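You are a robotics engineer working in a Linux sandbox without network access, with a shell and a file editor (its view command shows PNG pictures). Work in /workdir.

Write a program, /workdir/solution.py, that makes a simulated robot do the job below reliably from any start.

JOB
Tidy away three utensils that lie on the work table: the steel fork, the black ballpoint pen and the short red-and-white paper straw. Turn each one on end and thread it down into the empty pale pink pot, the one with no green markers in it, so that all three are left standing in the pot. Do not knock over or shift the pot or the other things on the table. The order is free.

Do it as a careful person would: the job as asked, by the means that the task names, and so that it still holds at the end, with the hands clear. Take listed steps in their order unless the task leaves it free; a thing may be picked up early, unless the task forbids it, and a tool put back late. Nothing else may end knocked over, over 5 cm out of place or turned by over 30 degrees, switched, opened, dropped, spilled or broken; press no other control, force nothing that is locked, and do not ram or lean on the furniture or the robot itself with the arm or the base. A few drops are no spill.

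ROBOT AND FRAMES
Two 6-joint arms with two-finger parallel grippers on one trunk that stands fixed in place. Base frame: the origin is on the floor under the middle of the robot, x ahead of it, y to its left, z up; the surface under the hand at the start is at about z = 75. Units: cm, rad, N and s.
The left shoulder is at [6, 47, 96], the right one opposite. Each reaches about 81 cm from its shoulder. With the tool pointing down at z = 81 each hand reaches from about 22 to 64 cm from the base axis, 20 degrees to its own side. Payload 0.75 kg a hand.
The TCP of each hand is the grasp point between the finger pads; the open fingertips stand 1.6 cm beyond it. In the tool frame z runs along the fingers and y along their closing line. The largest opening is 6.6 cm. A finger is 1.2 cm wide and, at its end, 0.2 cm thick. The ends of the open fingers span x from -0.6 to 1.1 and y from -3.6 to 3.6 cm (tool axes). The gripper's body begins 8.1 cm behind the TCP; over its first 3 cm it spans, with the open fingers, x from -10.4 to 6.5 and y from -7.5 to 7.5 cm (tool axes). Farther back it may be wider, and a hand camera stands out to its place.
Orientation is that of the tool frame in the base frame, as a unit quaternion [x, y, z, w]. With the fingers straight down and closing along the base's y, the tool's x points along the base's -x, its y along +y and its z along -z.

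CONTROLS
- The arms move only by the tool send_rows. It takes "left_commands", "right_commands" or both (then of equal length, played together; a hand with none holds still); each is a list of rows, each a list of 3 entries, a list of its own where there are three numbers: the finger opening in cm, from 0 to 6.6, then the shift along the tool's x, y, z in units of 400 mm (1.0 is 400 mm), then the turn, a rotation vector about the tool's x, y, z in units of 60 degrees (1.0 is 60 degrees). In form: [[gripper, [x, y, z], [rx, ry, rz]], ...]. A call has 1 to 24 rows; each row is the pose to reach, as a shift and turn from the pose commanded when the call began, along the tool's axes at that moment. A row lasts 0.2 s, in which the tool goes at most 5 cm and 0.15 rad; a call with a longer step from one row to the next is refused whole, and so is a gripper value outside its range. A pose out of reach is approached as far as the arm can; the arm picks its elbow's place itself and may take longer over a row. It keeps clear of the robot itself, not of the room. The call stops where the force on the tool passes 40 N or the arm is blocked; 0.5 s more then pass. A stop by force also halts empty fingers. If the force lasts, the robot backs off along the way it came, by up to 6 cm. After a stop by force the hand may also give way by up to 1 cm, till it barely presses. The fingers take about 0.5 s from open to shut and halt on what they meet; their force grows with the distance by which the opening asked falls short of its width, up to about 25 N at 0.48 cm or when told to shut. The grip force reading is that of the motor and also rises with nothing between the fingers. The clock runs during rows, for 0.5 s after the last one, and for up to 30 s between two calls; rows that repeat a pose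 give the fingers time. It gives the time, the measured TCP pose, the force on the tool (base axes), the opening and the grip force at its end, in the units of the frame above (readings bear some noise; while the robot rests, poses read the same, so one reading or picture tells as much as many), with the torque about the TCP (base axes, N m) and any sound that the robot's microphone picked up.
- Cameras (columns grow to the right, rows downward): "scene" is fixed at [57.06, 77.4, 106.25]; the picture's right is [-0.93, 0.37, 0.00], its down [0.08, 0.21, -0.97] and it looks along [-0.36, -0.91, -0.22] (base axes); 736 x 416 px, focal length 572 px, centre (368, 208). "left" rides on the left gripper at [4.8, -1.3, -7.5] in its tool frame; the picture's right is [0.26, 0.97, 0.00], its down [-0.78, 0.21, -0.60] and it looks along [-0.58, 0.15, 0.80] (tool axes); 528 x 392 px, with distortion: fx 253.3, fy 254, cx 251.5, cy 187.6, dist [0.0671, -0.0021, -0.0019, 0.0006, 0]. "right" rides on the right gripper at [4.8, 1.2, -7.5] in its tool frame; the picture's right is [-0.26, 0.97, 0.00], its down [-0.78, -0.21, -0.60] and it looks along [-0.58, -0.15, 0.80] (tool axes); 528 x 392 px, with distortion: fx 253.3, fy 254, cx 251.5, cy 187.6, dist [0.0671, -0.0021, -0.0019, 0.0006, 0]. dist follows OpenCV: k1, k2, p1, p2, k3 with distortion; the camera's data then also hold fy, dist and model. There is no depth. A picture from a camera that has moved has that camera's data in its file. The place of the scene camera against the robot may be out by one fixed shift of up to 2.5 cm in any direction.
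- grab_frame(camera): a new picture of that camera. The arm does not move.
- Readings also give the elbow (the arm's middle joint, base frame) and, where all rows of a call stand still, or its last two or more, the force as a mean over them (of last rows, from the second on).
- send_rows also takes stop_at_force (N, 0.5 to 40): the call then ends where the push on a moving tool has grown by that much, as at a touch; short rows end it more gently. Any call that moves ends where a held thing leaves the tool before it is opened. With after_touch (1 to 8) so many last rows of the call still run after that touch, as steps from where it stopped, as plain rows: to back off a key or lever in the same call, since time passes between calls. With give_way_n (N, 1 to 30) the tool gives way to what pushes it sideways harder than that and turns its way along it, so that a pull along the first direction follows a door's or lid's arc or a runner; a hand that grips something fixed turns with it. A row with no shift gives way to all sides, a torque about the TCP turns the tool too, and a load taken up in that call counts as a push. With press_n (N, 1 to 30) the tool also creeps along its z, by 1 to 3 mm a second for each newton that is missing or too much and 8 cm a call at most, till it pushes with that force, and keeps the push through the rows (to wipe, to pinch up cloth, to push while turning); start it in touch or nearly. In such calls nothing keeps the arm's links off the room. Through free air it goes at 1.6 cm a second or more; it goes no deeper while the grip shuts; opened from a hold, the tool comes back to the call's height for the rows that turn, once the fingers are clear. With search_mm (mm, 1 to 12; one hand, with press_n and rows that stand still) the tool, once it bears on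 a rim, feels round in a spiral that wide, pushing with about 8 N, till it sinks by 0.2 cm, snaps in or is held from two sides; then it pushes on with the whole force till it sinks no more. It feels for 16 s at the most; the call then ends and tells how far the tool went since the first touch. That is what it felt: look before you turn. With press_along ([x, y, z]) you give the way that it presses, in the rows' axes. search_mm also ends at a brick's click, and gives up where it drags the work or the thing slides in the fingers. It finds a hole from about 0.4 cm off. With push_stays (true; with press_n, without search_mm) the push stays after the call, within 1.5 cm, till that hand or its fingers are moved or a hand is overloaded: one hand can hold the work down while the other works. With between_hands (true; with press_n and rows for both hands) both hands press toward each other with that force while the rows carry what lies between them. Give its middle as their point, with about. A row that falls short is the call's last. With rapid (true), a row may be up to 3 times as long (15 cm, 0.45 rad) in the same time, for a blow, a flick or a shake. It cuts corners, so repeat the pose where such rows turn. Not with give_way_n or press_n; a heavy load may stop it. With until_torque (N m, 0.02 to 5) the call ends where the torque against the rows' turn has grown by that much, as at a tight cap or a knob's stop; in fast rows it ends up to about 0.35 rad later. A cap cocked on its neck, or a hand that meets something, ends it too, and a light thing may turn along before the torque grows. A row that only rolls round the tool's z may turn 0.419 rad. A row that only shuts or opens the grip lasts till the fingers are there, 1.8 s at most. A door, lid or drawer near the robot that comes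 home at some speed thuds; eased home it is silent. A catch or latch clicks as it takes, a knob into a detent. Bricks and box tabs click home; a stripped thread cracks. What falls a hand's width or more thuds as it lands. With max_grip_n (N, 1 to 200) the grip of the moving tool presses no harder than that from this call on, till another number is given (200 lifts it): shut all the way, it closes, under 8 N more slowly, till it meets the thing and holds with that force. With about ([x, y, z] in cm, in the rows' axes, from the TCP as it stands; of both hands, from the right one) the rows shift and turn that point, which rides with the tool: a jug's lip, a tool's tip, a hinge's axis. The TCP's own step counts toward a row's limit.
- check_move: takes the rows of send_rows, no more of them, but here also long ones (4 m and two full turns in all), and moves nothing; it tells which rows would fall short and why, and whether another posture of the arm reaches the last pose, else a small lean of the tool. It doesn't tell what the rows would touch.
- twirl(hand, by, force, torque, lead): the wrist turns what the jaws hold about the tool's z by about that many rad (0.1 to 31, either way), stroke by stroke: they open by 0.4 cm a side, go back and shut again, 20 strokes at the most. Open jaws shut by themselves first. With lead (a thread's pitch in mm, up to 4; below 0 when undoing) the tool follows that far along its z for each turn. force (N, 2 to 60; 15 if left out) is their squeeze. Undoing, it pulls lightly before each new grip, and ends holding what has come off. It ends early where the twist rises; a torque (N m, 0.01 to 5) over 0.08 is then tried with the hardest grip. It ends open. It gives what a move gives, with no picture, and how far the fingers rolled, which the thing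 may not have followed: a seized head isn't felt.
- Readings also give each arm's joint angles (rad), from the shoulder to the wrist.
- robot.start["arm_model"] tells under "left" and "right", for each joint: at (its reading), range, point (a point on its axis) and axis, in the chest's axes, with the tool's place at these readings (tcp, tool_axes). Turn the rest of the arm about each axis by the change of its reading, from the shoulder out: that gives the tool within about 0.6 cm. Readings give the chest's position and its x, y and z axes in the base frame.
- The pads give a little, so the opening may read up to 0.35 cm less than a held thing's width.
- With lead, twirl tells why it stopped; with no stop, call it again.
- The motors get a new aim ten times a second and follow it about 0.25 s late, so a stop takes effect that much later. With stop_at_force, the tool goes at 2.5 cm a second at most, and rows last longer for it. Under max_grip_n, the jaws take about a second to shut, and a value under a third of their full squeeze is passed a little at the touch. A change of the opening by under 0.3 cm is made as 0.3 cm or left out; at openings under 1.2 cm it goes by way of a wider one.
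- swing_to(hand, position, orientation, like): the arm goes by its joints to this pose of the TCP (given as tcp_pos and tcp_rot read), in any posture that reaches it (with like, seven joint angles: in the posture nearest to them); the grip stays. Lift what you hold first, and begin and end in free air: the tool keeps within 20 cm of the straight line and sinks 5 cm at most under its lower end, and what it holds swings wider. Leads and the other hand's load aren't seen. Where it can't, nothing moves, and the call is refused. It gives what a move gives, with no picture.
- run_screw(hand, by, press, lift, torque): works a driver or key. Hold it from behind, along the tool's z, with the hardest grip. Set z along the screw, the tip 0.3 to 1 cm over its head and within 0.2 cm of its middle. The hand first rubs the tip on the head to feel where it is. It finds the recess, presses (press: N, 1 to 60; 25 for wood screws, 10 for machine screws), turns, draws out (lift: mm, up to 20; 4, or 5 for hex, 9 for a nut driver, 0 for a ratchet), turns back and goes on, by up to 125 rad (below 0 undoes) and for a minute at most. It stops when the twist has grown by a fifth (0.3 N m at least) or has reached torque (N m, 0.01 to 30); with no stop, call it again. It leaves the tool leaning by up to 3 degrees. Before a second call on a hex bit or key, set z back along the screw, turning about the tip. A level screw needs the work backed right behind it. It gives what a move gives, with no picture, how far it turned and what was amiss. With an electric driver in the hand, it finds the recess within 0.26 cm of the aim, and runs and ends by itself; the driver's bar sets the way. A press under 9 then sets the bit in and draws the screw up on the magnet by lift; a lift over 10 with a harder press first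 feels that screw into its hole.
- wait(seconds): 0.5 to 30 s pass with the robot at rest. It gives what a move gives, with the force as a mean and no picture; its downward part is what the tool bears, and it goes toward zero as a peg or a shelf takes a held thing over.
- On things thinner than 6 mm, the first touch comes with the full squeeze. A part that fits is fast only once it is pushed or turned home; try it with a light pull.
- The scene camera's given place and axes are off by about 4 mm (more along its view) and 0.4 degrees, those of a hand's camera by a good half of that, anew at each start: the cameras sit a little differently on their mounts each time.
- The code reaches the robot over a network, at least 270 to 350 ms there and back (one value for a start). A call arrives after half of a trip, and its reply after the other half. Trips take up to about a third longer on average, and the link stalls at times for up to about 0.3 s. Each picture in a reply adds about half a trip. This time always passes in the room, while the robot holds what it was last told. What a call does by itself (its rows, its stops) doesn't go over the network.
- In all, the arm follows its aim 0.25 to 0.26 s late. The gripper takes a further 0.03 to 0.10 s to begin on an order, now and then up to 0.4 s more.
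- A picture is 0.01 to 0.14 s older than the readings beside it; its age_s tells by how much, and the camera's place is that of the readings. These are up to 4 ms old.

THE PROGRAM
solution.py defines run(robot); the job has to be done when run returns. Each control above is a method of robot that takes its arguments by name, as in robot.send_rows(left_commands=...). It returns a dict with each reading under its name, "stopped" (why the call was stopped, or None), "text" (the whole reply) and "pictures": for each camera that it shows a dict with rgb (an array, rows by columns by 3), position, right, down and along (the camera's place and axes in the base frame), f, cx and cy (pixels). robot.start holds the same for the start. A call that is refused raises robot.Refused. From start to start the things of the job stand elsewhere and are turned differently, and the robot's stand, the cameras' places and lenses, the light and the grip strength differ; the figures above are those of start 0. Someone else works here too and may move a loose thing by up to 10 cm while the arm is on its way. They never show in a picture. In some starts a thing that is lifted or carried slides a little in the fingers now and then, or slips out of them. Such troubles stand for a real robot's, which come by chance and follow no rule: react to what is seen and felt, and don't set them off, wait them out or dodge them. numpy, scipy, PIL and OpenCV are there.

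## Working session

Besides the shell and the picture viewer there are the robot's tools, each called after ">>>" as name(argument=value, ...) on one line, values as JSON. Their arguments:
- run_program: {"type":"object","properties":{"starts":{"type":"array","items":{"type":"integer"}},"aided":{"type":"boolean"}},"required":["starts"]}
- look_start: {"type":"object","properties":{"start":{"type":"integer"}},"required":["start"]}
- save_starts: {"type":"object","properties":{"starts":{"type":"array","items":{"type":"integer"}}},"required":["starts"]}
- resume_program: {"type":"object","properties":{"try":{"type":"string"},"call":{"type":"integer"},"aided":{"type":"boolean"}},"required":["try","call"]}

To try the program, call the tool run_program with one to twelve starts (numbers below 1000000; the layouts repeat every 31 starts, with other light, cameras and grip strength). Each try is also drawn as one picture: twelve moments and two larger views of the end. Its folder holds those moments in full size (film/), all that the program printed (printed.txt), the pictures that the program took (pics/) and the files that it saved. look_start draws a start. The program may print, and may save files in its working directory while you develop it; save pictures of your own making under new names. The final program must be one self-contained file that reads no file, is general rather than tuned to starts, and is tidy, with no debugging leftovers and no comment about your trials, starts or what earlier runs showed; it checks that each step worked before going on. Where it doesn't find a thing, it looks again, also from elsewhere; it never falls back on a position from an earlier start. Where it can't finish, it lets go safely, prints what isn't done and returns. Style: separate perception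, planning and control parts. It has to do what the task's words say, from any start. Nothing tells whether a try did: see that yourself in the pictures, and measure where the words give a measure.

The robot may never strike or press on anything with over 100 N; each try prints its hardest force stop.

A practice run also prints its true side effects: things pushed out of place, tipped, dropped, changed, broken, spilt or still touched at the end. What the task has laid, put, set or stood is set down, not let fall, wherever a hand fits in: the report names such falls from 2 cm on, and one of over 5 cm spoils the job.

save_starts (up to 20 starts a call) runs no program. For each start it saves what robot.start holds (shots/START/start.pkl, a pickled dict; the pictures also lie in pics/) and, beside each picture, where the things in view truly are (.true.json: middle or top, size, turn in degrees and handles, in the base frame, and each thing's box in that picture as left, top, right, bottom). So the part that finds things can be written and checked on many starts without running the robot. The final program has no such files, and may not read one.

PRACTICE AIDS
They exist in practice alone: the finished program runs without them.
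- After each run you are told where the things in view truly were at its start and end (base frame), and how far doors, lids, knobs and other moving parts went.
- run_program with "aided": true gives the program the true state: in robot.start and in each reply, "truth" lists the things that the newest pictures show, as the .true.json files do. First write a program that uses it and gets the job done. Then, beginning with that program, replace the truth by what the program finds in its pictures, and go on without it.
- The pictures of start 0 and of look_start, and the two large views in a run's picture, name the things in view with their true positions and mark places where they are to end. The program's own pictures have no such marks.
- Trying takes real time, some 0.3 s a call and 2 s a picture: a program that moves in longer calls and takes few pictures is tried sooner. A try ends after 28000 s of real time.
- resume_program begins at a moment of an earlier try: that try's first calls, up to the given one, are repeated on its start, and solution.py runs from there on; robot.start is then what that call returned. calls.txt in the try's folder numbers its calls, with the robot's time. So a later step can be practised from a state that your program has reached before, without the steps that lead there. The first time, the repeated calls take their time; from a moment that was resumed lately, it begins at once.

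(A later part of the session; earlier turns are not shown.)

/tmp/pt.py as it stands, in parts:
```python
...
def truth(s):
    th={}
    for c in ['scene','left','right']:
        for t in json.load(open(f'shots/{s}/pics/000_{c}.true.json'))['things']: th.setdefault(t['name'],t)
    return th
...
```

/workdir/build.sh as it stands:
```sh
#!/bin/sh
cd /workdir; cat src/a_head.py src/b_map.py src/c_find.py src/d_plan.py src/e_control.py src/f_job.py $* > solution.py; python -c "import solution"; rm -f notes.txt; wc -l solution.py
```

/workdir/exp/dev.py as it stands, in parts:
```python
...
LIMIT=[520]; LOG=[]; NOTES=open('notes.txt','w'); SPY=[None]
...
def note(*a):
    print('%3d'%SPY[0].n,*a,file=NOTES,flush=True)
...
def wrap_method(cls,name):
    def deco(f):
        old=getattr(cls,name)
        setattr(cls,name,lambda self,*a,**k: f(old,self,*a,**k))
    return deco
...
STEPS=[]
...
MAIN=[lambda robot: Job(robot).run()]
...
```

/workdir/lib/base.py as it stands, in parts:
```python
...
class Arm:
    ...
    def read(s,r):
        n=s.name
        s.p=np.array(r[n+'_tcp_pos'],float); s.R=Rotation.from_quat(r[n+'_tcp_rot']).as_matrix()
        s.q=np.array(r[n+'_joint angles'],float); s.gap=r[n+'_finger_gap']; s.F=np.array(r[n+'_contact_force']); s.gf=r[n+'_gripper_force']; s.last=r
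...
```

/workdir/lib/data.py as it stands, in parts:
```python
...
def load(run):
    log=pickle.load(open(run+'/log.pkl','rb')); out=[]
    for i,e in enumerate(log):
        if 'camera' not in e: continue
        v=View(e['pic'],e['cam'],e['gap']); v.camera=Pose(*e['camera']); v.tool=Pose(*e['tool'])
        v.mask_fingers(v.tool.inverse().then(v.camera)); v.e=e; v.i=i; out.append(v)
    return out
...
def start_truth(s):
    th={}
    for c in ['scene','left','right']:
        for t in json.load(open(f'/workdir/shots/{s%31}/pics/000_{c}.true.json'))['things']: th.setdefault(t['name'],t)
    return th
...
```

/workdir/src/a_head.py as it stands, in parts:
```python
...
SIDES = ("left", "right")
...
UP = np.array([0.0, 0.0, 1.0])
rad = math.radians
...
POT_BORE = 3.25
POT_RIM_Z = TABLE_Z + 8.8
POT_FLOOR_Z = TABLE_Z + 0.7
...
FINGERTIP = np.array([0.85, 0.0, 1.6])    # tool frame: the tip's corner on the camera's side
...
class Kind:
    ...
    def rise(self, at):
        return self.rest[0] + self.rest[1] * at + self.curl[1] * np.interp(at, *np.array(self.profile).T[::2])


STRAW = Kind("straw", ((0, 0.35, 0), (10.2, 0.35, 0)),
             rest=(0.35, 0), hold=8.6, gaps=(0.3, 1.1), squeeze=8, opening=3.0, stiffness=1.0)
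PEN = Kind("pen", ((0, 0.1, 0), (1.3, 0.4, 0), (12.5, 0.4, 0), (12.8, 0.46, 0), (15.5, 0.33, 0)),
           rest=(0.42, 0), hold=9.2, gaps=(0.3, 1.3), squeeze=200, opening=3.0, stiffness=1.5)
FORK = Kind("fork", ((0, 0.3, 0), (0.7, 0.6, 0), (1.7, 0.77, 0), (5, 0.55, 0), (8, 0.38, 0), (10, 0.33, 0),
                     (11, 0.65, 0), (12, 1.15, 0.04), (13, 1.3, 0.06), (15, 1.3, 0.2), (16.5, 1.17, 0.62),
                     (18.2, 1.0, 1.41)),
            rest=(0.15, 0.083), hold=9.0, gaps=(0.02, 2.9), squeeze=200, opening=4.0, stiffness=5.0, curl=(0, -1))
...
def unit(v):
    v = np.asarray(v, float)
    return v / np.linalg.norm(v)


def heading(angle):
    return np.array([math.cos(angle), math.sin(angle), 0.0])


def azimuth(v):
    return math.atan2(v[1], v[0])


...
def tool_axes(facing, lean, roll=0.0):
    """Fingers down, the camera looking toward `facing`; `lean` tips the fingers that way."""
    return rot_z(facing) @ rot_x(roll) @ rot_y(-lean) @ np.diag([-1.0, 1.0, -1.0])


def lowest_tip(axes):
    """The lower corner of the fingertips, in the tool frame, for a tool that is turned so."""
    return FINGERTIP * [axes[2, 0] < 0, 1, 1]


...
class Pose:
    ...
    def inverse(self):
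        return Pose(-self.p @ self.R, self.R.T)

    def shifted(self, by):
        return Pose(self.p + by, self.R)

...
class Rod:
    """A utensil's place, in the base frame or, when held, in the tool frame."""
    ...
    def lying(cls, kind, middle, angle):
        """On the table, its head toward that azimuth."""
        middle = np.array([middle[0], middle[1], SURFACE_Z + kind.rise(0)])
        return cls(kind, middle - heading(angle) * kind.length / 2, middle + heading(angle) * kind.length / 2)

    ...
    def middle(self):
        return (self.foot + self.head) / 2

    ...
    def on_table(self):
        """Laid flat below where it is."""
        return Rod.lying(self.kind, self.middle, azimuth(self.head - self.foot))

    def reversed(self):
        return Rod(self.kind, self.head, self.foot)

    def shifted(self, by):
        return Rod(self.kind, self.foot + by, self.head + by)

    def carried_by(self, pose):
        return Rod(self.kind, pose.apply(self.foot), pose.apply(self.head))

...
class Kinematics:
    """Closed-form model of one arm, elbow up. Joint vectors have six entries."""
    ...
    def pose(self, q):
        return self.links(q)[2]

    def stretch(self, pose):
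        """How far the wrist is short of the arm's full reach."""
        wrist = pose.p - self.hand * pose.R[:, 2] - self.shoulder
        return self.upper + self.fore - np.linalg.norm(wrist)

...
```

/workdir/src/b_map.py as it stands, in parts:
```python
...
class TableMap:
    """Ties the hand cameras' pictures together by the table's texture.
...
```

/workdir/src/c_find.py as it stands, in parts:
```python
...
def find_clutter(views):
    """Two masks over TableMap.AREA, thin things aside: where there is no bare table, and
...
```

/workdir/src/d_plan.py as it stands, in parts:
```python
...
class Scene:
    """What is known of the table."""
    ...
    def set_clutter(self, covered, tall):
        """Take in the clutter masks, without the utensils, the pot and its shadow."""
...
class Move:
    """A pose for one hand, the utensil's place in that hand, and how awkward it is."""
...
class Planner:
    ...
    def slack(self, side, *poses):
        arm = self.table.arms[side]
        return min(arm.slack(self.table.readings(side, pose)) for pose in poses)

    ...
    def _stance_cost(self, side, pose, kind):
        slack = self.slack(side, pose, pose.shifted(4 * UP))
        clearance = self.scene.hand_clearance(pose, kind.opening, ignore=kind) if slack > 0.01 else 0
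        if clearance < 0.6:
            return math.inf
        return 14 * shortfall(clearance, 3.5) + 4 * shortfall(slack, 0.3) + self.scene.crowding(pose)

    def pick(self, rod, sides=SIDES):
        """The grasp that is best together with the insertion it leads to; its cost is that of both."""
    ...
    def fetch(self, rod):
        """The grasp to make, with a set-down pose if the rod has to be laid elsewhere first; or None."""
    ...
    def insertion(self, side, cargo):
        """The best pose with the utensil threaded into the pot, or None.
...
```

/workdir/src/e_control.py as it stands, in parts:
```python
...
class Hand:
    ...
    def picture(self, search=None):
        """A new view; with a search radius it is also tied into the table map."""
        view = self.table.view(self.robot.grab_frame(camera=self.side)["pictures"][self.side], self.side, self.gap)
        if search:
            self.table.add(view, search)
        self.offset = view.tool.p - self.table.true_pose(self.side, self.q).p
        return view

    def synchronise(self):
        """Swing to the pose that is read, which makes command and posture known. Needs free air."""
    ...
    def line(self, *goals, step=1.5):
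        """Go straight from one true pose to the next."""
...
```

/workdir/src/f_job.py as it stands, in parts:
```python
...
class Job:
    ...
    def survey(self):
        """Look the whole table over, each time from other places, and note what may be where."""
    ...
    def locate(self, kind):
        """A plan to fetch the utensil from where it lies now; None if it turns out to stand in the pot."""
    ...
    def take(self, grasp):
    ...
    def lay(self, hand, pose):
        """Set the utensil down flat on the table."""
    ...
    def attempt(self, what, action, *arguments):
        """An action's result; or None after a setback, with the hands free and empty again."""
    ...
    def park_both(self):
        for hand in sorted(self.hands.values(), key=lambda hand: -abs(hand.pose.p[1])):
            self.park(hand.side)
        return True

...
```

>>> run_program(starts=[314,114], aided=true)

```text
start 314: the program crashed; ended at 135 s after 85 calls; force stops 0; side effects: straw is still touched; picture: runs/030_start314/film.png
truly, at the start (base frame, cm): fork middle [45.1, -8.5, 75.8], turned 0.0 degrees; pot top [28.4, 0.6, 75.7], turned 109.0 degrees; ballpoint pen middle [35.6, 34.3, 75.4], turned 178.0 degrees; paper straw middle [60.4, 12.4, 75.6], turned 64.0 degrees; pen pot middle [28.4, 0.6, 79.4], turned 109.0 degrees; used glove middle [54.1, 24.8, 76.4]; scent menu middle [57.0, 24.7, 75.1], turned -88.0 degrees; ink pad middle [51.0, 52.5, 75.8], turned -90.0 degrees; metal sheet middle [58.3, 17.4, 75.0], turned -89.0 degrees; record card middle [54.8, -3.6, 75.1], turned -88.0 degrees; rubber stamp middle [44.5, 63.5, 78.9], turned -90.0 degrees; scent menu middle [59.0, 12.0, 75.1], turned -91.0 degrees; instruction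 card middle [58.5, 11.3, 75.2], turned -90.0 degrees; mixing glass middle [74.1, 24.6, 83.2], turned -90.0 degrees
truly, at the end (base frame, cm): fork middle [45.1, -8.5, 75.8], turned 0.0 degrees; pot top [28.4, 0.6, 75.7], turned 109.0 degrees; ballpoint pen middle [35.6, 34.3, 75.4], turned 178.0 degrees; paper straw middle [63.5, 11.7, 78.4], turned 103.0 degrees; metal sheet middle [58.3, 17.4, 75.0], turned -89.0 degrees; scent menu middle [59.2, 11.8, 75.1], turned -91.0 degrees; instruction card middle [58.6, 11.1, 75.2], turned -90.0 degrees; scent strip middle [68.4, 8.9, 75.2], turned 95.0 degrees; scent menu middle [57.1, 24.5, 75.1], turned -88.0 degrees; used glove middle [54.2, 24.6, 76.4]; scent strip middle [72.7, 8.3, 75.0], turned 98.0 degrees; mixing glass middle [74.1, 24.6, 83.2], turned -90.0 degrees; wick middle [77.0, 12.1, 81.8], turned -90.0 degrees; two-wick candle jar middle [77.8, 12.5, 79.7], turned -50.0 degrees; wick middle [79.0, 13.3, 81.3], turned -90.0 degrees; record card middle [54.8, -3.6, 75.1], turned -88.0 degrees
truly, parts that move: dial turns from 0 (shut) to 355 (open) degrees: 0 at the start, 0 to 0 on the way, 0 at the end; spray button slides from 0 (shut) to 4 (open) mm: -0 at the start, -0 to -0 on the way, -0 at the end
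done

start 114: the program crashed; ended at 129 s after 80 calls; force stops 0; side effects: straw is still touched; picture: runs/030_start114/film.png
truly, at the start (base frame, cm): fork middle [45.1, -8.5, 75.8], turned 0.0 degrees; pot top [27.5, 6.8, 75.7], turned -180.0 degrees; ballpoint pen middle [32.8, 21.5, 75.4], turned 20.0 degrees; paper straw middle [62.3, 14.3, 75.6], turned -159.0 degrees; pen pot middle [27.5, 6.8, 79.4], turned -180.0 degrees; record card middle [54.8, -3.6, 75.1], turned -88.0 degrees; used glove middle [54.1, 24.8, 76.4]; scent menu middle [57.0, 24.7, 75.1], turned -88.0 degrees; metal sheet middle [58.3, 17.4, 75.0], turned -89.0 degrees; instruction card middle [58.5, 11.3, 75.2], turned -90.0 degrees; scent menu middle [59.0, 12.0, 75.1], turned -91.0 degrees; jigger middle [67.3, -5.3, 79.3], turned -90.0 degrees; ink pad middle [51.0, 52.5, 75.8], turned -90.0 degrees; mixing glass middle [74.1, 24.6, 83.2], turned -90.0 degrees; spray button middle [67.5, -29.4, 85.4], slid to -0.0 (shut 0.0, open 0.4); scent strip middle [68.2, 9.1, 75.2], turned 95.0 degrees
truly, at the end (base frame, cm): fork middle [45.1, -8.5, 75.8], turned 0.0 degrees; pot top [27.5, 6.8, 75.7], turned -180.0 degrees; ballpoint pen middle [32.8, 21.5, 75.4], turned 20.0 degrees; paper straw middle [62.6, 13.9, 78.5], turned -160.0 degrees; scent menu middle [59.3, 11.7, 75.1], turned -91.0 degrees; instruction card middle [58.7, 11.0, 75.2], turned -90.0 degrees; metal sheet middle [58.3, 17.4, 75.0], turned -89.0 degrees; scent strip middle [68.4, 8.9, 75.2], turned 95.0 degrees; scent menu middle [57.2, 24.4, 75.1], turned -88.0 degrees; used glove middle [54.3, 24.6, 76.4]; scent strip middle [72.7, 8.2, 75.0], turned 98.0 degrees; record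 card middle [54.8, -3.6, 75.1], turned -88.0 degrees; wick middle [77.0, 12.1, 81.8], turned -90.0 degrees; two-wick candle jar middle [77.8, 12.4, 79.7], turned -50.0 degrees; mixing glass middle [74.1, 24.6, 83.2], turned -90.0 degrees; jigger middle [67.3, -5.3, 79.3], turned -90.0 degrees
truly, parts that move: spray button slides from 0 (shut) to 4 (open) mm: -0 at the start, -0 to -0 on the way, -0 at the end; dial turns from 0 (shut) to 355 (open) degrees: 0 at the start, 0 to 0 on the way, 0 at the end
done
```

```bash
cd /workdir && for s in 314 114; do grep -v "lying\|pot " runs/030_start$s/notes.txt | cut -c1-260; done
```

```text
 40 skew 40.000000000000114 q [ 0.37  1.13  0.78  0.58  1.01 -1.22]
 40 grasp straw  left lean 35 cost 14.9
 45   presence 1.00
 46 W 4 gap 3.0 tips [61.35 15.07 75.79] [64.29 15.68 75.82] F [-23.0, 9.5, 5.1] {'paper straw': ([60.4, 12.4, 75.6], 64.0, 0), 'instruction card': ([58.5, 11.3, 75.2], -90.0, 0)}
 47 W 2 gap 3.0 tips [61.39 14.92 75.82] [64.33 15.54 75.86] F [-9.3, 4.0, 4.7] {'paper straw': ([60.4, 12.4, 75.6], 64.0, 0), 'instruction card': ([58.5, 11.3, 75.2], -90.0, 0)}
 48 W 2 gap 3.0 tips [61.36 14.93 75.67] [64.3  15.55 75.7 ] F [-14.0, 6.4, 5.3] {'paper straw': ([60.4, 12.4, 75.6], 64.0, 0), 'instruction card': ([58.5, 11.3, 75.2], -90.0, 0)}
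 49 W 2 gap 3.0 tips [61.37 14.95 75.42] [64.31 15.58 75.45] F [-14.2, 6.7, 5.7] {'paper straw': ([60.4, 12.4, 75.6], 64.0, 0), 'instruction card': ([58.5, 11.3, 75.2], -90.0, 0)}
 50 W 2 gap 3.0 tips [61.38 14.96 75.25] [64.31 15.58 75.28] F [-10.4, 5.2, 5.5] {'paper straw': ([60.4, 12.4, 75.6], 64.0, 0), 'instruction card': ([58.5, 11.3, 75.2], -90.0, 0)}
 51 W 2 gap 3.0 tips [61.43 14.93 75.21] [64.37 15.54 75.25] F [-11.3, 4.6, 5.5] {'paper straw': ([60.4, 12.4, 75.6], 64.0, 0), 'instruction card': ([58.5, 11.3, 75.2], -90.0, 0)}
 52 W 2 gap 3.0 tips [61.39 14.89 75.02] [64.32 15.51 75.06] F [-18.8, 9.0, 6.5] {'paper straw': ([60.4, 12.4, 75.6], 64.0, 0), 'instruction card': ([58.5, 11.3, 75.2], -90.0, 0)}
 53 W 2 gap 3.0 tips [61.44 14.85 74.99] [64.37 15.47 75.03] F [-17.6, 7.5, 8.0] {'paper straw': ([60.4, 12.3, 75.6], 64.0, 0), 'instruction card': ([58.5, 11.2, 75.2], -90.0, 0)}
 54 W 2 gap 3.0 tips [61.45 14.81 74.95] [64.38 15.44 74.99] F [-20.9, 8.3, 8.6] {'paper straw': ([60.5, 12.3, 75.6], 64.0, 0), 'instruction card': ([58.5, 11.2, 75.2], -90.0, 0)}
 55 W 2 gap 3.0 tips [61.55 14.77 74.99] [64.48 15.4  75.04] F [-1.7, 2.1, 7.4] {'paper straw': ([60.6, 12.2, 75.6], 64.0, 0), 'instruction card': ([58.6, 11.1, 75.2], -90.0, 0)}
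 56 W 2 gap 3.0 tips [61.7  14.69 75.01] [64.63 15.34 75.07] F [-17.3, 7.4, 4.4] {'paper straw': ([60.6, 12.2, 75.6], 64.0, 0), 'instruction card': ([58.7, 11.1, 75.2], -90.0, 0)}
 56   touch [ 0.03 -0.15 -0.21 -0.07 -0.16 -0.16 -0.01 -0.02  0.01] ease [ 0.13 -0.08  0.02] F [-17.3, 7.4, 4.4] miss [ 0.47 -0.3  -0.06]
 57 MOVED paper straw [60.6, 12.2, 75.6] [63.6, 11.6, 75.7] 64.0 104.0
 57 W 6 gap 0.66 tips [63.   14.88 75.15] [63.64 15.02 75.17] F [7.3, -2.4, 2.0] {'paper straw': ([63.6, 11.6, 75.6], 103.0, 1), 'instruction card': ([58.7, 11.1, 75.2], -90.0, 0)}
 57   closed 0.66
 58 W 6 gap 0.66 tips [63.   14.93 77.92] [63.65 15.07 77.94] F [28.1, -11.6, -8.6] {'paper straw': ([63.5, 11.7, 78.4], 103.0, 0), 'instruction card': ([58.6, 11.1, 75.2], -90.0, 0)}
 59    carry gap 0.66 true-pred(tool) [-0.22 -0.45 -0.03] tilt 0 pred -1 foot z 78.0 pred 78.3
 40 skew -1.2722218725854067e-14 q [ 0.71  1.09  0.86 -0.61  1.04  1.4 ]
 40 grasp straw  left lean 35 cost 5.6
 43   presence 1.14
 44 W 3 gap 3.0 tips [59.81 11.07 75.56] [58.81 13.9  75.56] F [-20.4, 17.9, 5.7] {'paper straw': ([62.3, 14.3, 75.6], -159.0, 0), 'instruction card': ([58.5, 11.3, 75.2], -90.0, 0)}
 45 W 2 gap 3.0 tips [59.88 11.01 75.44] [58.88 13.84 75.43] F [-18.5, 16.8, 5.7] {'paper straw': ([62.3, 14.3, 75.6], -159.0, 0), 'instruction card': ([58.5, 11.3, 75.2], -90.0, 0)}
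 46 W 2 gap 3.0 tips [59.88 11.01 75.32] [58.88 13.84 75.31] F [-19.4, 17.2, 5.7] {'paper straw': ([62.3, 14.3, 75.6], -159.0, 0), 'instruction card': ([58.5, 11.3, 75.2], -90.0, 0)}
 47 W 2 gap 3.0 tips [59.88 10.89 75.28] [58.89 13.72 75.26] F [-9.5, 8.4, 4.9] {'paper straw': ([62.3, 14.3, 75.6], -159.0, 0), 'instruction card': ([58.5, 11.3, 75.2], -90.0, 0)}
 48 W 2 gap 3.0 tips [59.88 10.94 75.04] [58.88 13.77 75.03] F [-19.1, 17.0, 5.0] {'paper straw': ([62.3, 14.3, 75.6], -159.0, 0), 'instruction card': ([58.5, 11.3, 75.2], -90.0, 0)}
 49 W 2 gap 3.0 tips [59.91 10.87 74.96] [58.91 13.7  74.94] F [-16.4, 13.8, 6.1] {'paper straw': ([62.3, 14.3, 75.6], -159.0, 0), 'instruction card': ([58.5, 11.3, 75.2], -90.0, 0)}
 50 W 2 gap 3.0 tips [59.95 10.87 74.92] [58.95 13.7  74.91] F [-17.2, 14.9, 6.2] {'paper straw': ([62.3, 14.3, 75.6], -159.0, 0), 'instruction card': ([58.5, 11.3, 75.2], -90.0, 0)}
 51 W 2 gap 3.0 tips [59.98 10.85 74.88] [58.99 13.68 74.86] F [-11.8, 9.6, 7.0] {'paper straw': ([62.4, 14.2, 75.6], -159.0, 0), 'instruction card': ([58.6, 11.2, 75.2], -90.0, 0)}
 52 W 2 gap 3.0 tips [60.05 10.81 74.94] [59.06 13.64 74.91] F [-14.4, 12.6, 7.7] {'paper straw': ([62.4, 14.2, 75.6], -159.0, 0), 'instruction card': ([58.6, 11.2, 75.2], -90.0, 0)}
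 53 W 2 gap 3.0 tips [60.09 10.76 74.9 ] [59.11 13.6  74.88] F [-6.0, 5.0, 2.8] {'paper straw': ([62.5, 14.2, 75.6], -159.0, 0), 'instruction card': ([58.7, 11.1, 75.2], -90.0, 0)}
 53   touch [-0.1  -0.1  -0.05 -0.3  -0.08  0.   -0.01  0.  ] ease [ 0.06 -0.06  0.01] F [-6.0, 5.0, 2.8] miss [ 0.23 -0.31 -0.21]
 54 W 6 gap 0.66 tips [59.85 11.86 74.96] [59.64 12.49 74.95] F [8.6, -6.4, 2.1] {'paper straw': ([62.7, 13.8, 75.6], -160.0, 0), 'instruction card': ([58.8, 11.0, 75.2], -90.0, 0)}
 54   closed 0.66
 55 W 6 gap 0.66 tips [59.76 11.91 77.66] [59.54 12.53 77.65] F [16.9, -12.9, -8.1] {'paper straw': ([62.6, 13.9, 78.4], -160.0, 0), 'instruction card': ([58.7, 11.0, 75.2], -90.0, 0)}
 56    carry gap 0.66 true-pred(tool) [-0.18  0.7  -0.2 ] tilt 0 pred -0 foot z 78.1 pred 78.2
```

```bash
cd /workdir && cat > solution.py <<'E'
def run(robot):
    s=robot.start
    print({k:s[k] for k in s if k.startswith('left_') or k=='clock'})
    seen={}
    for cam in ('left','scene'):
        r=robot.grab_frame(camera=cam)
        for t in r.get('truth') or []:
            if any(n in t['name'] for n in ('instruction','straw','strip','menu')) and 50<t['centre'][0]<80 and -5<t['centre'][1]<25: seen[t['name'],tuple(t['centre'])]=(t.get('yaw'),t.get('tilt'))
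    for k,v in seen.items(): print(k,v)
E
```

```text
(no output)
```

>>> resume_program(try="029_start314", call=55, aided=true)

```text
start 314: the program ran to its end; ended at 115 s after 2 calls; force stops 0; side effects: card steps is still touched; picture: runs/031_start314/film.png
truly, at the start (base frame, cm): fork middle [45.1, -8.5, 75.8], turned 0.0 degrees; pot top [28.4, 0.6, 75.7], turned 109.0 degrees; ballpoint pen middle [35.6, 34.3, 75.4], turned 178.0 degrees; paper straw middle [60.4, 12.4, 75.6], turned 64.0 degrees; pen pot middle [28.4, 0.6, 79.4], turned 109.0 degrees; used glove middle [54.1, 24.8, 76.4]; scent menu middle [57.0, 24.7, 75.1], turned -88.0 degrees; ink pad middle [51.0, 52.5, 75.8], turned -90.0 degrees; metal sheet middle [58.3, 17.4, 75.0], turned -89.0 degrees; record card middle [54.8, -3.6, 75.1], turned -88.0 degrees; rubber stamp middle [44.5, 63.5, 78.9], turned -90.0 degrees; scent menu middle [59.0, 12.0, 75.1], turned -91.0 degrees; instruction card middle [58.5, 11.3, 75.2], turned -90.0 degrees; mixing glass middle [74.1, 24.6, 83.2], turned -90.0 degrees
truly, at the end (base frame, cm): fork middle [45.1, -8.5, 75.8], turned 0.0 degrees; pot top [28.4, 0.6, 75.7], turned 109.0 degrees; ballpoint pen middle [35.6, 34.3, 75.4], turned 178.0 degrees; paper straw middle [60.6, 12.2, 75.6], turned 64.0 degrees; metal sheet middle [58.3, 17.4, 75.0], turned -89.0 degrees; scent menu middle [59.2, 11.8, 75.1], turned -91.0 degrees; instruction card middle [58.7, 11.1, 75.2], turned -90.0 degrees; scent strip middle [68.4, 8.9, 75.2], turned 95.0 degrees; scent menu middle [57.2, 24.5, 75.1], turned -88.0 degrees; used glove middle [54.2, 24.7, 76.4]; scent strip middle [72.7, 8.3, 75.0], turned 98.0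 degrees; mixing glass middle [74.1, 24.6, 83.2], turned -90.0 degrees; wick middle [77.0, 12.1, 81.8], turned -90.0 degrees; two-wick candle jar middle [77.8, 12.5, 79.7], turned -50.0 degrees; wick middle [79.0, 13.3, 81.3], turned -90.0 degrees; record card middle [54.8, -3.6, 75.1], turned -88.0 degrees
truly, parts that move: dial turns from 0 (shut) to 355 (open) degrees: 0 at the start, 0 to 0 on the way, 0 at the end; spray button slides from 0 (shut) to 4 (open) mm: -0 at the start, -0 to -0 on the way, -0 at the end
{'clock': 114.2, 'left_tcp_pos': [62.18, 15.44, 76.62], 'left_tcp_rot': [0.59, 0.754, -0.19, 0.215], 'left_contact_force': [-6.0, 3.0, 2.6], 'left_torque': [0.09, -0.08, 0.02], 'left_finger_gap': 3.0, 'left_gripper_force': 0.0, 'left_joint angles': [0.365, 1.138, 0.0, 0.768, 0.595, 0.995, -1.234], 'left_elbow': [33.81, 36.41, 103.22]}
('paper straw', (60.6, 12.2, 75.6)) (64.0, 0)
('scent menu', (59.2, 11.8, 75.1)) (-91.0, 0)
('instruction card', (58.7, 11.1, 75.2)) (-90.0, 0)
('scent strip', (68.4, 8.9, 75.2)) (95.0, 3)
('scent menu', (57.2, 24.5, 75.1)) (-88.0, 0)
('scent strip', (72.7, 8.3, 75.0)) (98.0, 0)
```

>>> resume_program(try="029_start314", call=56, aided=true)

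```text
start 314: the program ran to its end; ended at 119 s after 2 calls; force stops 0; side effects: strip was pushed out of place; straw is still touched; picture: runs/032_start314/film.png
truly, at the start (base frame, cm): fork middle [45.1, -8.5, 75.8], turned 0.0 degrees; pot top [28.4, 0.6, 75.7], turned 109.0 degrees; ballpoint pen middle [35.6, 34.3, 75.4], turned 178.0 degrees; paper straw middle [60.4, 12.4, 75.6], turned 64.0 degrees; pen pot middle [28.4, 0.6, 79.4], turned 109.0 degrees; used glove middle [54.1, 24.8, 76.4]; scent menu middle [57.0, 24.7, 75.1], turned -88.0 degrees; ink pad middle [51.0, 52.5, 75.8], turned -90.0 degrees; metal sheet middle [58.3, 17.4, 75.0], turned -89.0 degrees; record card middle [54.8, -3.6, 75.1], turned -88.0 degrees; rubber stamp middle [44.5, 63.5, 78.9], turned -90.0 degrees; scent menu middle [59.0, 12.0, 75.1], turned -91.0 degrees; instruction card middle [58.5, 11.3, 75.2], turned -90.0 degrees; mixing glass middle [74.1, 24.6, 83.2], turned -90.0 degrees
truly, at the end (base frame, cm): fork middle [45.1, -8.5, 75.8], turned 0.0 degrees; pot top [28.4, 0.6, 75.7], turned 109.0 degrees; ballpoint pen middle [35.6, 34.3, 75.4], turned 178.0 degrees; paper straw middle [63.4, 11.7, 75.6], turned 103.0 degrees; metal sheet middle [58.3, 17.4, 75.0], turned -89.0 degrees; scent menu middle [59.4, 11.4, 75.1], turned -85.0 degrees; instruction card middle [60.0, 10.0, 75.2], turned -72.0 degrees; scent menu middle [57.1, 24.5, 75.1], turned -87.0 degrees; used glove middle [54.2, 24.6, 76.4]; scent strip middle [72.7, 8.3, 75.0], turned 98.0 degrees; scent strip middle [73.7, 10.2, 75.1], turned 142.0 degrees; mixing glass middle [74.1, 24.6, 83.2], turned -90.0 degrees; wick middle [77.0, 12.1, 81.8],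 turned -90.0 degrees; two-wick candle jar middle [77.8, 12.5, 79.7], turned -50.0 degrees; wick middle [79.0, 13.3, 81.3], turned -90.0 degrees; record card middle [54.8, -3.6, 75.1], turned -88.0 degrees
{'clock': 117.4, 'left_tcp_pos': [62.17, 15.4, 76.65], 'left_tcp_rot': [0.59, 0.754, -0.192, 0.216], 'left_contact_force': [5.7, -0.8, 1.6], 'left_mean force': [3.57, -0.48, 2.26], 'left_torque': [-0.05, 0.19, -0.07], 'left_finger_gap': 0.69, 'left_gripper_force': 8.4, 'left_joint angles': [0.365, 1.138, 0.0, 0.77, 0.599, 0.993, -1.236], 'left_elbow': [33.8, 36.38, 103.22]}
('paper straw', (63.4, 11.7, 75.5)) (102.0, 49)
('scent menu', (59.5, 11.5, 75.1)) (-85.0, 0)
('instruction card', (59.9, 10.1, 75.2)) (-73.0, 0)
('scent menu', (57.1, 24.5, 75.1)) (-87.0, 0)
('scent strip', (72.7, 8.3, 75.0)) (98.0, 0)
('scent strip', (73.7, 10.2, 75.1)) (142.0, 2)
('paper straw', (63.4, 11.7, 75.6)) (103.0, 47)
('scent menu', (59.4, 11.4, 75.1)) (-85.0, 0)
('instruction card', (60.0, 10.0, 75.2)) (-72.0, 0)
```

```bash
cd /workdir && ./build.sh && cat lib/data.py lib/base.py | head -60; python - <<'E'
import glob,os
best={}
for d in sorted(glob.glob('/workdir/runs/*_start*')):
    if os.path.exists(d+'/log.pkl') and os.path.exists(d+'/start.pkl') and os.path.getsize(d+'/log.pkl')>12e6 and int(os.path.basename(d)[:3])>=15:
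        best[int(d.split('start')[1])%31]=os.path.basename(d)
print(len(best),[best.get(i) for i in range(31)])
E
df -h /workdir | tail -1
```

```text
1766 solution.py
import pickle,glob,os,sys,time
for f in ('a_head','b_map'): exec(open(f'/workdir/src/{f}.py').read())
if os.path.exists('/workdir/src/c_find.py'): exec(open('/workdir/src/c_find.py').read())
import warnings; warnings.simplefilter('ignore')
np.set_printoptions(suppress=True,precision=2,linewidth=170)
TN={'straw':'paper straw','pen':'ballpoint pen','fork':'fork'}
def load(run):
    log=pickle.load(open(run+'/log.pkl','rb')); out=[]
    for i,e in enumerate(log):
        if 'camera' not in e: continue
        v=View(e['pic'],e['cam'],e['gap']); v.camera=Pose(*e['camera']); v.tool=Pose(*e['tool'])
        v.mask_fingers(v.tool.inverse().then(v.camera)); v.e=e; v.i=i; out.append(v)
    return out
def true_rod(v,k):
    t=v.e['truth'].get(TN[k.name])
    if t is None: return None
    c=np.array(t['centre'],float); u=heading(rad(t['yaw'])); c[2]=t['foot_top_z'][0]+k.rise(0)
    return Rod(k,c+u*k.length/2,c-u*k.length/2)
def strip(v,rod,half=2.5,cell=0.05,z=None,extra=2):
    u=heading(azimuth(rod.footward)); n=np.cross(UP,u); L=rod.kind.length/2+extra
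    a,b=np.meshgrid(np.arange(-L,L,cell),np.arange(-half,half,cell))
    P=rod.middle+a[...,None]*u+b[...,None]*n
    if z is not None: P[...,2]=z
    return np.uint8(np.nan_to_num(v.sample(v.rgb,P)))
def save(name,ims,cols,scale=1):
    h=max(i.shape[0] for i in ims); w=max(i.shape[1] for i in ims)
    ims=[np.pad(i if i.ndim==3 else np.dstack([i]*3),((0,h-i.shape[0]+2),(0,w-i.shape[1]+2),(0,0))) for i in ims]
    while len(ims)%cols: ims.append(np.zeros_like(ims[0]))
    im=np.vstack([np.hstack(ims[k:k+cols]) for k in range(0,len(ims),cols)])
    cv2.imwrite('/workdir/v/'+name,cv2.resize(np.uint8(im[...,::-1]),None,fx=scale,fy=scale,interpolation=cv2.INTER_AREA))
RUNS=sorted(glob.glob('/workdir/runs/00[89]_*'))
import json
def start_truth(s):
    th={}
    for c in ['scene','left','right']:
        for t in json.load(open(f'/workdir/shots/{s%31}/pics/000_{c}.true.json'))['things']: th.setdefault(t['name'],t)
    return th
def talls(th):
    f=th['fork']; R=rot_z(rad(f['yaw']))[:2,:2]
    return {n:(R@(np.array(c)-[45.1,-8.5])+f['centre'][:2],r,h) for n,c,r,h in (('jigger',(67.3,-5.2),2.0,83.5),('glass',(74.1,24.6),4.25,91.4),('spray',(67.5,-29.4),1.6,85.6))}
def inspects(name='inspect'):
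    out=[]
    for run,d,pot,inside in pickle.load(open(f'/workdir/keep/{name}.pkl','rb')):
        v=View.__new__(View); v.__dict__.update(d)
        for k in ('camera','tool','reported'): setattr(v,k,Pose(*d[k]))
        v.run,v.pot,v.inside=run,pot,inside; out.append(v)
    return out
def crop(v,c,half=90):
    p=np.int32(v.pixels(c)); return np.pad(v.rgb,((half,half),(half,half),(0,0)))[p[1]:p[1]+2*half,p[0]:p[0]+2*half]
def postures():
    out=[]
    for e in pickle.load(open('/workdir/keep/postures.pkl','rb')):
        v=View(e['pic'],e['cam'],e['gap']); v.camera=Pose(*e['camera']); v.tool=Pose(*e['tool']); v.mask_fingers(v.tool.inverse().then(v.camera)); e.pop('pic'); v.e=e
        v.c=np.array(e['t']['centre'])+e['bias']*[1,1,0]; v.face=e['face']; v.yaw=rad(e['t']['yaw']); out.append(v)
    return out
def mkview(x):
    v=View(x['pic'],x['cam'],x['gap']); v.camera=Pose(*x['camera']); v.tool=Pose(*x['tool']); v.mask_fingers(v.tool.inverse().then(v.camera)); return v
import math, pickle
import numpy as np
import cv2
31 ['027_start124', '028_start125', '028_start126', '026_start127', '028_start128', '028_start129', '028_start130', '028_start131', '028_start132', '024_start102', '026_start134', '024_start104', '025_start105', '025_start106', '026_start107', '026_start108', '026_start109', '026_start110', '026_start111', '026_start112', '026_start113', '028_start207', '027_start115', '027_start116', '027_start117', '027_start118', '027_start119', '027_start120', '027_start121', '027_start122', '026_start123']
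/dev/vda        252G  8.4G   73G  11% /
```

```bash
cd /workdir && cat > lib/scenes.py <<'E'
exec(open('/workdir/lib/data.py').read())
R=['027_start124', '028_start125', '028_start126', '026_start127', '028_start128', '028_start129', '028_start130', '028_start131', '028_start132', '024_start102', '026_start134', '024_start104', '025_start105', '025_start106', '026_start107', '026_start108', '026_start109', '026_start110', '026_start111', '026_start112', '026_start113', '028_start207', '027_start115', '027_start116', '027_start117', '027_start118', '027_start119', '027_start120', '027_start121', '027_start122', '026_start123']
out=[]
for r in R:
    s=int(r.split('start')[1]); run='/workdir/runs/'+r
    st=pickle.load(open(run+'/start.pkl','rb')); V=load(run)[:14]
    out.append((st,start_truth(s),find_clutter(V)))
pickle.dump(out,open('/workdir/keep/scenes.pkl','wb'))
E
python lib/scenes.py; cat > lib/plan3.py <<'E'
exec(open('/workdir/lib/data.py').read()); exec(open('/workdir/src/d_plan.py').read())
NAMES={'paper straw':STRAW,'ballpoint pen':PEN,'fork':FORK}
def rod_of(t,k):
    c=np.array(t['centre'],float); return Rod.lying(k,c,rad(t['yaw'])+math.pi)
SC=pickle.load(open('/workdir/keep/scenes.pkl','rb'))
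def world(i):
    st,th,cl=SC[i]
    arms={x:Kinematics(st,x) for x in SIDES}; table=TableMap(st,arms)
    sc=Scene(np.r_[th['pen pot']['centre'][:2],POT_RIM_Z],{k:rod_of(th[n],k) for n,k in NAMES.items()}); P=Planner(table,sc); sc.set_clutter(*cl)
    return sc,P
def skew_of(g,rod):
    c=g.cargo.carried_by(g.pose); return abs(math.degrees(math.asin(np.cross(rod.footward,c.footward)[2])))
def desc(g,rod): 
    return '%s a%3.0f s%2.0f r%3.0f h%.1f c%4.1f'%(g.side[0],math.degrees(math.asin(-g.pose.R[2,0])),skew_of(g,rod),math.degrees(math.asin(g.pose.R[2,1])),np.linalg.norm(g.cargo.foot-FINGERTIP),g.cost)
if __name__=='__main__':
  for i in range(31):
    sc,P=world(i); out='%2d %s %4.0f'%(i,sc.lying[STRAW].middle[:2].round(),SC[i][1]['paper straw']['yaw'])
    for k in (STRAW,PEN,FORK):
        t=time.time(); g,down=P.fetch(sc.lying[k]); out+=' |'
        if down:
            new=g.cargo.carried_by(down).on_table(); out+=' SHIFT %s to %s %.0fs'%(desc(g,sc.lying[k]),new.middle[:2].round(),time.time()-t); sc.lying[k]=new; g=P.pick(new)
        rod=sc.lying.pop(k); ins=P.insertion(g.side,g.cargo); h=azimuth(ins.pose.R[:,2])
        out+=' '+desc(g,rod)
        foot=sc.pot-(POT_BORE-k.radius)*heading(h); foot[2]=POT_FLOOR_Z+0.3; rim=sc.pot+(POT_BORE-k.radius)*heading(h)
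        sc.standing[k]=Rod(k,foot,foot+k.length*unit(rim-foot))
    print(out)
E
python lib/plan3.py
```

```text
 0 [54.  9.]   28 | l a 40 s 0 r  0 h8.6 c 3.6 | l a 40 s 0 r  0 h9.2 c 2.2 | r a 35 s 0 r  0 h9.0 c 8.7
 1 [58. 12.]  174 | l a 35 s 0 r  0 h8.6 c 3.7 | l a 35 s 0 r  0 h9.2 c 2.5 | l a 40 s 0 r  0 h9.0 c 7.5
 2 [57. 16.]   16 | l a 35 s 0 r  0 h8.6 c 3.5 | l a 40 s 0 r  0 h9.2 c 2.4 | r a 30 s 0 r  0 h9.0 c10.3
 3 [54. 16.] -150 | l a 25 s 0 r  0 h8.6 c 4.6 | l a 30 s 0 r  0 h9.2 c 6.9 | SHIFT r a 10 s 0 r  0 h5.5 c26.0 to [ 45. -16.] 1s r a 35 s 0 r  0 h9.0 c 6.5
 4 [60. 12.]   64 | l a 35 s30 r  0 h8.6 c12.7 | l a 35 s 0 r  0 h9.2 c 3.5 | r a 40 s 0 r  0 h9.0 c 6.5
 5 [56. 16.] -165 | l a 15 s 0 r  0 h8.6 c10.3 | l a 30 s 0 r  0 h9.2 c 4.3 | l a 40 s 0 r  0 h9.0 c 7.2
 6 [53. -1.]  -46 | l a 35 s 0 r  0 h8.6 c 3.1 | l a 40 s10 r  0 h9.2 c 6.6 | r a 40 s 0 r  0 h9.0 c 7.3
 7 [63. 15.]  124 | l a 30 s 0 r  0 h8.6 c 4.1 | l a 40 s10 r  0 h9.2 c 5.6 | l a 40 s 0 r  0 h9.0 c 8.4
 8 [59.  5.]   48 | r a 35 s 0 r  0 h8.6 c 7.3 | l a 35 s 0 r  0 h9.2 c 4.4 | r a 35 s 0 r  0 h9.0 c10.6
 9 [62. 12.]  -46 | l a 35 s 0 r  0 h8.6 c 4.3 | l a 35 s 0 r  0 h9.2 c 2.8 | r a 40 s 0 r  0 h9.0 c 7.2
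10 [ 51. -35.] -107 | r a 35 s 0 r  0 h8.6 c 5.1 | r a 25 s 0 r  0 h9.2 c10.1 | SHIFT r a -0 s 0 r  0 h6.3 c19.7 to [ 34. -14.] 1s r a 40 s 0 r  0 h9.0 c 8.0
11 [59. 18.]  -84 | l a 30 s 0 r  0 h8.6 c 4.2 | l a 40 s 0 r  0 h9.2 c 4.1 | r a 35 s 0 r  0 h9.0 c 8.5
12 [60.  6.]  -35 | l a 30 s 0 r  0 h8.6 c 4.3 | l a 35 s 0 r  0 h9.2 c 2.5 | r a 40 s 0 r  0 h9.0 c 7.9
13 [56. 15.] -176 | l a 40 s 0 r  0 h8.6 c 2.3 | l a 35 s 0 r  0 h9.2 c 2.9 | r a 40 s 0 r  0 h9.0 c 7.0
14 [65. 17.]  125 | l a 35 s 0 r  0 h8.6 c 4.6 | l a 40 s 0 r  0 h9.2 c 2.4 | r a 35 s 0 r  0 h9.0 c 8.6
15 [59. 18.] -137 | l a 30 s 0 r  0 h8.6 c 5.6 | l a 35 s 0 r  0 h9.2 c 2.5 | l a 40 s 0 r  0 h9.0 c 7.2
16 [65. 11.]  -22 | l a 35 s 0 r  0 h8.6 c 4.2 | l a 35 s 0 r  0 h9.2 c 2.3 | SHIFT r a 20 s 0 r  0 h5.5 c17.7 to [ 50. -20.] 1s r a 35 s 0 r  0 h9.0 c 6.5
17 [ 44. -34.]  -32 | r a 30 s 0 r  0 h8.6 c 4.6 | r a 20 s 0 r  0 h9.2 c 6.4 | SHIFT r a-20 s 0 r  0 h9.8 c19.0 to [38. -6.] 1s r a 35 s 0 r  0 h9.0 c 6.4
18 [59.  4.]  -45 | l a 35 s 0 r  0 h8.6 c 4.3 | l a 40 s 0 r  0 h9.2 c 2.4 | r a 35 s 0 r  0 h9.0 c 9.1
19 [59. 12.]  177 | l a 35 s 0 r  0 h8.6 c 3.6 | l a 40 s10 r  0 h9.2 c 7.0 | r a 35 s 0 r  0 h9.0 c 6.9
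20 [60. 15.]  170 | SHIFT l a 20 s 0 r  0 h5.1 c16.4 to [40. 35.] 1s l a 35 s 0 r  0 h8.6 c 0.3 | l a 35 s 0 r  0 h9.2 c 2.9 | l a 40 s10 r  0 h9.0 c11.7
21 [62. 14.] -159 | l a 35 s 0 r  0 h8.6 c 5.3 | l a 40 s 0 r  0 h9.2 c 2.2 | r a 40 s 0 r  0 h9.0 c 7.6
22 [62. 12.]  133 | l a 30 s 0 r  0 h8.6 c 4.1 | l a 35 s 0 r  0 h9.2 c 3.8 | r a 30 s 0 r  0 h9.0 c 9.7
23 [61. 15.]  168 | l a 35 s 0 r  0 h8.6 c 4.3 | l a 40 s 0 r  0 h9.2 c 3.6 | r a 40 s 0 r  0 h9.0 c 6.2
24 [62.  8.]  126 | l a 35 s 0 r  0 h8.6 c 4.4 | l a 40 s 0 r  0 h9.2 c 2.2 | r a 40 s 0 r  0 h9.0 c 5.9
25 [58.  5.] -134 | r a 35 s 0 r  0 h8.6 c 6.3 | l a 40 s 0 r  0 h9.2 c 2.3 | r a 25 s 0 r  0 h9.0 c 9.4
26 [59. 13.]   17 | l a 35 s 0 r  0 h8.6 c 4.4 | l a 35 s 0 r  0 h9.2 c 2.6 | r a 35 s 0 r  0 h9.0 c10.3
27 [54. 12.]   87 | l a 30 s 0 r  0 h8.6 c 4.1 | l a 35 s 0 r  0 h9.2 c 2.7 | r a 25 s 0 r  0 h9.0 c11.2
28 [54. 10.]   73 | l a 35 s 0 r  0 h8.6 c 5.3 | l a 35 s 0 r  0 h9.2 c 3.0 | r a 25 s 0 r  0 h9.0 c12.2
29 [58. 16.]  175 | l a 35 s 0 r  0 h8.6 c 4.0 | l a 35 s 0 r  0 h9.2 c 2.6 | r a 35 s 0 r  0 h9.0 c10.8
30 [ 57. -29.] -137 | SHIFT r a  5 s 0 r  0 h5.1 c15.0 to [ 41. -17.] 1s r a 40 s 0 r  0 h8.6 c 0.5 | l a 25 s10 r  0 h9.2 c11.9 | r a 40 s 0 r  0 h9.0 c 7.5
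```

```bash
cd /workdir && cat > lib/t42.py <<'E'
__name__='x'; exec(open('/workdir/lib/plan3.py').read())
sc,P=world(4); rod=sc.lying[STRAW]
arm=P.table.arms['left']; print(arm.upper,arm.fore,arm.hand,arm.shoulder,arm.low,arm.high)
def pose_of(rod,lean,skew,roll,hold):
    along=azimuth(rod.footward); spot=rod.foot-hold*heading(along)-STRAW.rise(0)*UP
    axes=tool_axes(along+skew,lean,roll); return Pose(spot-axes@lowest_tip(axes),axes)
for side in SIDES:
  for skew in (0,10,20,30,40):
    for roll in (0,5,10,15,20):
        best=[]
        for way,lean,hold,s,r in itertools.product((rod,rod.reversed()),range(-40,56,5),(1.6,5.1,8.6),(1,-1),(1,-1)):
            p=pose_of(way,rad(lean),rad(s*skew),rad(r*roll),hold)
            best.append((round(min(P.table.arms[side].stretch(p),P.table.arms[side].stretch(p.shifted(4*UP))),2),round(P.slack(side,p,p.shifted(4*UP)),2),lean,hold,way is rod))
        print(side,skew,roll,max(best), max(best,key=lambda b:b[1]))
E
python lib/t42.py | sed 's/np.float64//g'
```

```text
30.589745013647956 29.99375434986424 19.970971433558258 [ 6.01 46.99 96.01] [-3.05 -1.82  0.03 -3.05  0.15 -3.05] [3.05 1.22 3.11 3.05 2.2  3.05]
left 0 0 ((-3.5), (-0.22), -30, 8.6, True) ((-4.41), (-0.22), -40, 1.6, True)
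left 0 5 ((-1.76), (-0.22), 10, 8.6, False) ((-5.83), (-0.22), -40, 1.6, True)
left 0 10 ((0.1), (-0.11), 10, 8.6, False) ((0.09), (-0.11), -10, 1.6, True)
left 0 15 ((1.95), (0.1), 10, 8.6, False) ((1.92), (0.1), -10, 1.6, True)
left 0 20 ((3.76), (0.19), 10, 8.6, False) ((3.76), (0.19), -5, 1.6, True)
left 10 0 ((-1.22), (-0.26), 50, 1.6, False) ((-2.0), (-0.22), -40, 1.6, True)
left 10 5 ((0.14), (-0.15), 40, 1.6, False) ((0.1), (-0.15), -35, 8.6, True)
left 10 10 ((1.59), (0.02), 35, 1.6, False) ((1.33), (0.04), 25, 5.1, False)
left 10 15 ((3.09), (0.11), 35, 1.6, False) ((2.72), (0.14), -15, 1.6, True)
left 10 20 ((4.65), (0.2), 25, 5.1, False) ((4.46), (0.21), -15, 1.6, True)
left 20 0 ((1.64), (-0.06), 55, 1.6, False) ((1.07), (-0.04), -40, 8.6, True)
left 20 5 ((2.72), (0.01), 55, 1.6, False) ((2.43), (0.05), -40, 8.6, True)
left 20 10 ((3.88), (0.09), 50, 1.6, False) ((3.54), (0.13), -35, 8.6, True)
left 20 15 ((5.1), (0.15), 45, 1.6, False) ((4.68), (0.19), -30, 5.1, True)
left 20 20 ((6.32), (0.21), 40, 1.6, False) ((5.82), (0.24), -25, 1.6, True)
left 30 0 ((4.42), (0.09), 55, 1.6, False) ((3.29), (0.1), -40, 8.6, True)
left 30 5 ((5.43), (0.13), 55, 1.6, False) ((4.39), (0.15), -40, 5.1, True)
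left 30 10 ((6.41), (0.16), 55, 1.6, False) ((5.76), (0.2), -40, 8.6, True)
left 30 15 ((7.35), (0.18), 55, 1.6, False) ((6.53), (0.24), -35, 5.1, True)
left 30 20 ((8.31), (0.23), 50, 1.6, False) ((7.34), (0.28), -30, 5.1, True)
left 40 0 ((6.95), (0.18), 55, 1.6, False) ((5.72), (0.19), 45, 1.6, False)
left 40 5 ((7.83), (0.21), 55, 1.6, False) ((6.31), (0.22), -40, 5.1, True)
left 40 10 ((8.68), (0.23), 55, 1.6, False) ((7.13), (0.26), 40, 5.1, False)
left 40 15 ((9.49), (0.25), 55, 1.6, False) ((8.32), (0.28), -40, 1.6, True)
left 40 20 ((10.26), (0.26), 55, 1.6, False) ((7.45), (0.29), -25, 1.6, True)
right 0 0 ((-0.92), (-0.28), 55, 8.6, True) ((-36.84), (-0.22), -40, 1.6, True)
right 0 5 ((-0.51), (-0.28), 55, 8.6, True) ((-37.19), (-0.22), -40, 1.6, True)
right 0 10 ((-0.14), (-0.29), 55, 8.6, True) ((-37.57), (-0.22), -40, 1.6, True)
right 0 15 ((0.2), (-0.21), 55, 8.6, True) ((0.2), (-0.21), 55, 8.6, True)
right 0 20 ((0.49), (-0.17), 55, 8.6, True) ((0.49), (-0.17), 55, 8.6, True)
right 10 0 ((-0.12), (-0.28), 55, 8.6, True) ((-36.1), (-0.22), -40, 1.6, True)
right 10 5 ((0.05), (-0.24), 55, 8.6, True) ((-36.66), (-0.22), -40, 1.6, True)
right 10 10 ((0.18), (-0.21), 55, 8.6, True) ((0.18), (-0.21), 55, 8.6, True)
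right 10 15 ((0.27), (-0.2), 55, 8.6, True) ((0.27), (-0.2), 55, 8.6, True)
right 10 20 ((0.33), (-0.19), 55, 8.6, True) ((0.33), (-0.19), 55, 8.6, True)
right 20 0 ((0.03), (-0.25), 55, 8.6, True) ((-35.02), (-0.22), -40, 1.6, True)
right 20 5 ((0.08), (-0.23), 55, 8.6, True) ((-35.77), (-0.22), -40, 1.6, True)
right 20 10 ((0.1), (-0.23), 55, 8.6, True) ((-36.54), (-0.22), -40, 1.6, True)
right 20 15 ((0.09), (-0.24), 55, 8.6, True) ((-37.31), (-0.22), -40, 1.6, True)
right 20 20 ((0.04), (-0.26), 55, 8.6, True) ((-38.09), (-0.22), -40, 1.6, True)
right 30 0 ((-0.48), (-0.28), 55, 8.6, True) ((-33.62), (-0.22), -40, 1.6, True)
right 30 5 ((-0.18), (-0.28), 55, 8.6, True) ((-34.55), (-0.22), -40, 1.6, True)
right 30 10 ((0.09), (-0.23), 55, 8.6, True) ((-35.49), (-0.22), -40, 1.6, True)
right 30 15 ((0.32), (-0.19), 55, 8.6, True) ((0.32), (-0.19), 55, 8.6, True)
right 30 20 ((0.51), (-0.17), 55, 8.6, True) ((0.51), (-0.17), 55, 8.6, True)
right 40 0 ((-1.63), (-0.28), 55, 8.6, True) ((-31.94), (-0.22), -40, 1.6, True)
right 40 5 ((-1.1), (-0.28), 55, 8.6, True) ((-33.03), (-0.22), -40, 1.6, True)
right 40 10 ((-0.6), (-0.28), 55, 8.6, True) ((-34.12), (-0.22), -40, 1.6, True)
right 40 15 ((-0.14), (-0.29), 55, 8.6, True) ((-35.22), (-0.22), -40, 1.6, True)
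right 40 20 ((0.28), (-0.2), 55, 8.6, True) ((0.28), (-0.2), 55, 8.6, True)
```

```bash
cd /workdir && cat > exp/cant.py <<'E'


# ---- canted grasps ----
def cgrasp(self, side, rod, lean, skew, cant, opening):
    kind = rod.kind; hold = kind.hold
    along = azimuth(rod.footward)
    spot = rod.foot - hold * heading(along) - kind.rise(0) * UP
    axes = tool_axes(along + skew, lean, cant)
    pose = Pose(spot - axes @ lowest_tip(axes), axes)
    foot = spot + hold * heading(along + skew) + kind.rise(0) * UP
    cargo = Rod(kind, foot, foot + kind.length * unit(spot + kind.rise(hold) * UP - foot))
    cost = self._stance_cost(side, pose, kind)
    return Move(side, pose.shifted(opening/2*abs(axes[2,1])*UP), cargo.carried_by(pose.inverse()), cost)
PRESS=[False]
@wrap_method(Hand,'_ease')
def _(old,self,tip,rise):
    if PRESS[0] and self.cargo is None: STEPS.append(np.zeros(3)); return
    old(self,tip,rise)
def card():
    t=SPY[0].truth.get('instruction card'); return np.r_[t['centre'][:2],t['yaw']]
def main(robot):
    job=Job(robot); LIMIT[0]=900
    for h in job.hands.values(): h.synchronise()
    job.park_both(); job.survey()
    for lean,skew,cant,opening,press in TRIALS:
        def trial():
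            job.locate(STRAW); rod=job.scene.lying[STRAW]; P=job.planner
            opts=[]
            for side,way,s,c in itertools.product(SIDES,(rod,rod.reversed()),(1,-1),(1,-1)):
                g=cgrasp(P,side,way,rad(lean),rad(s*skew),rad(c*cant),opening)
                g.cost-=0.3*P.table.arms[side].stretch(g.pose); opts.append(g)
            g=min(opts,key=lambda g:g.cost)
            if g.cost==math.inf: note('TRIAL',lean,skew,cant,'infeasible'); return
            hand=job.hands[g.side]; before=card(); object.__setattr__(STRAW,'opening',opening); PRESS[0]=press
            try: job.take(g)
            finally:
                object.__setattr__(STRAW,'opening',3.0); PRESS[0]=False
                note('TRIAL',lean,skew,cant,opening,press,'gap',hand.gap,'card',card()-before)
            back=cgrasp(P,g.side,g.cargo.carried_by(g.pose).on_table(),rad(lean),0,0,0)
            hand.line(hand.pose.shifted(2*UP),hand.pose.shifted(4*UP),step=3); hand.picture()
            job.lay(hand,back.pose if back.cost<math.inf else g.pose)
        job.attempt('trial',trial)
    job.park_both()
TRIALS=[(35,0,15,3.0,True),(35,0,15,2.4,True),(35,0,15,2.4,False),(35,0,10,2.4,False),(35,0,20,2.4,True),(35,10,15,2.4,True),(10,0,15,2.4,True),(35,20,0,3.0,False)]
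MAIN[0]=main
E
./build.sh exp/dev.py exp/cant.py
```

```text
1909 solution.py
```

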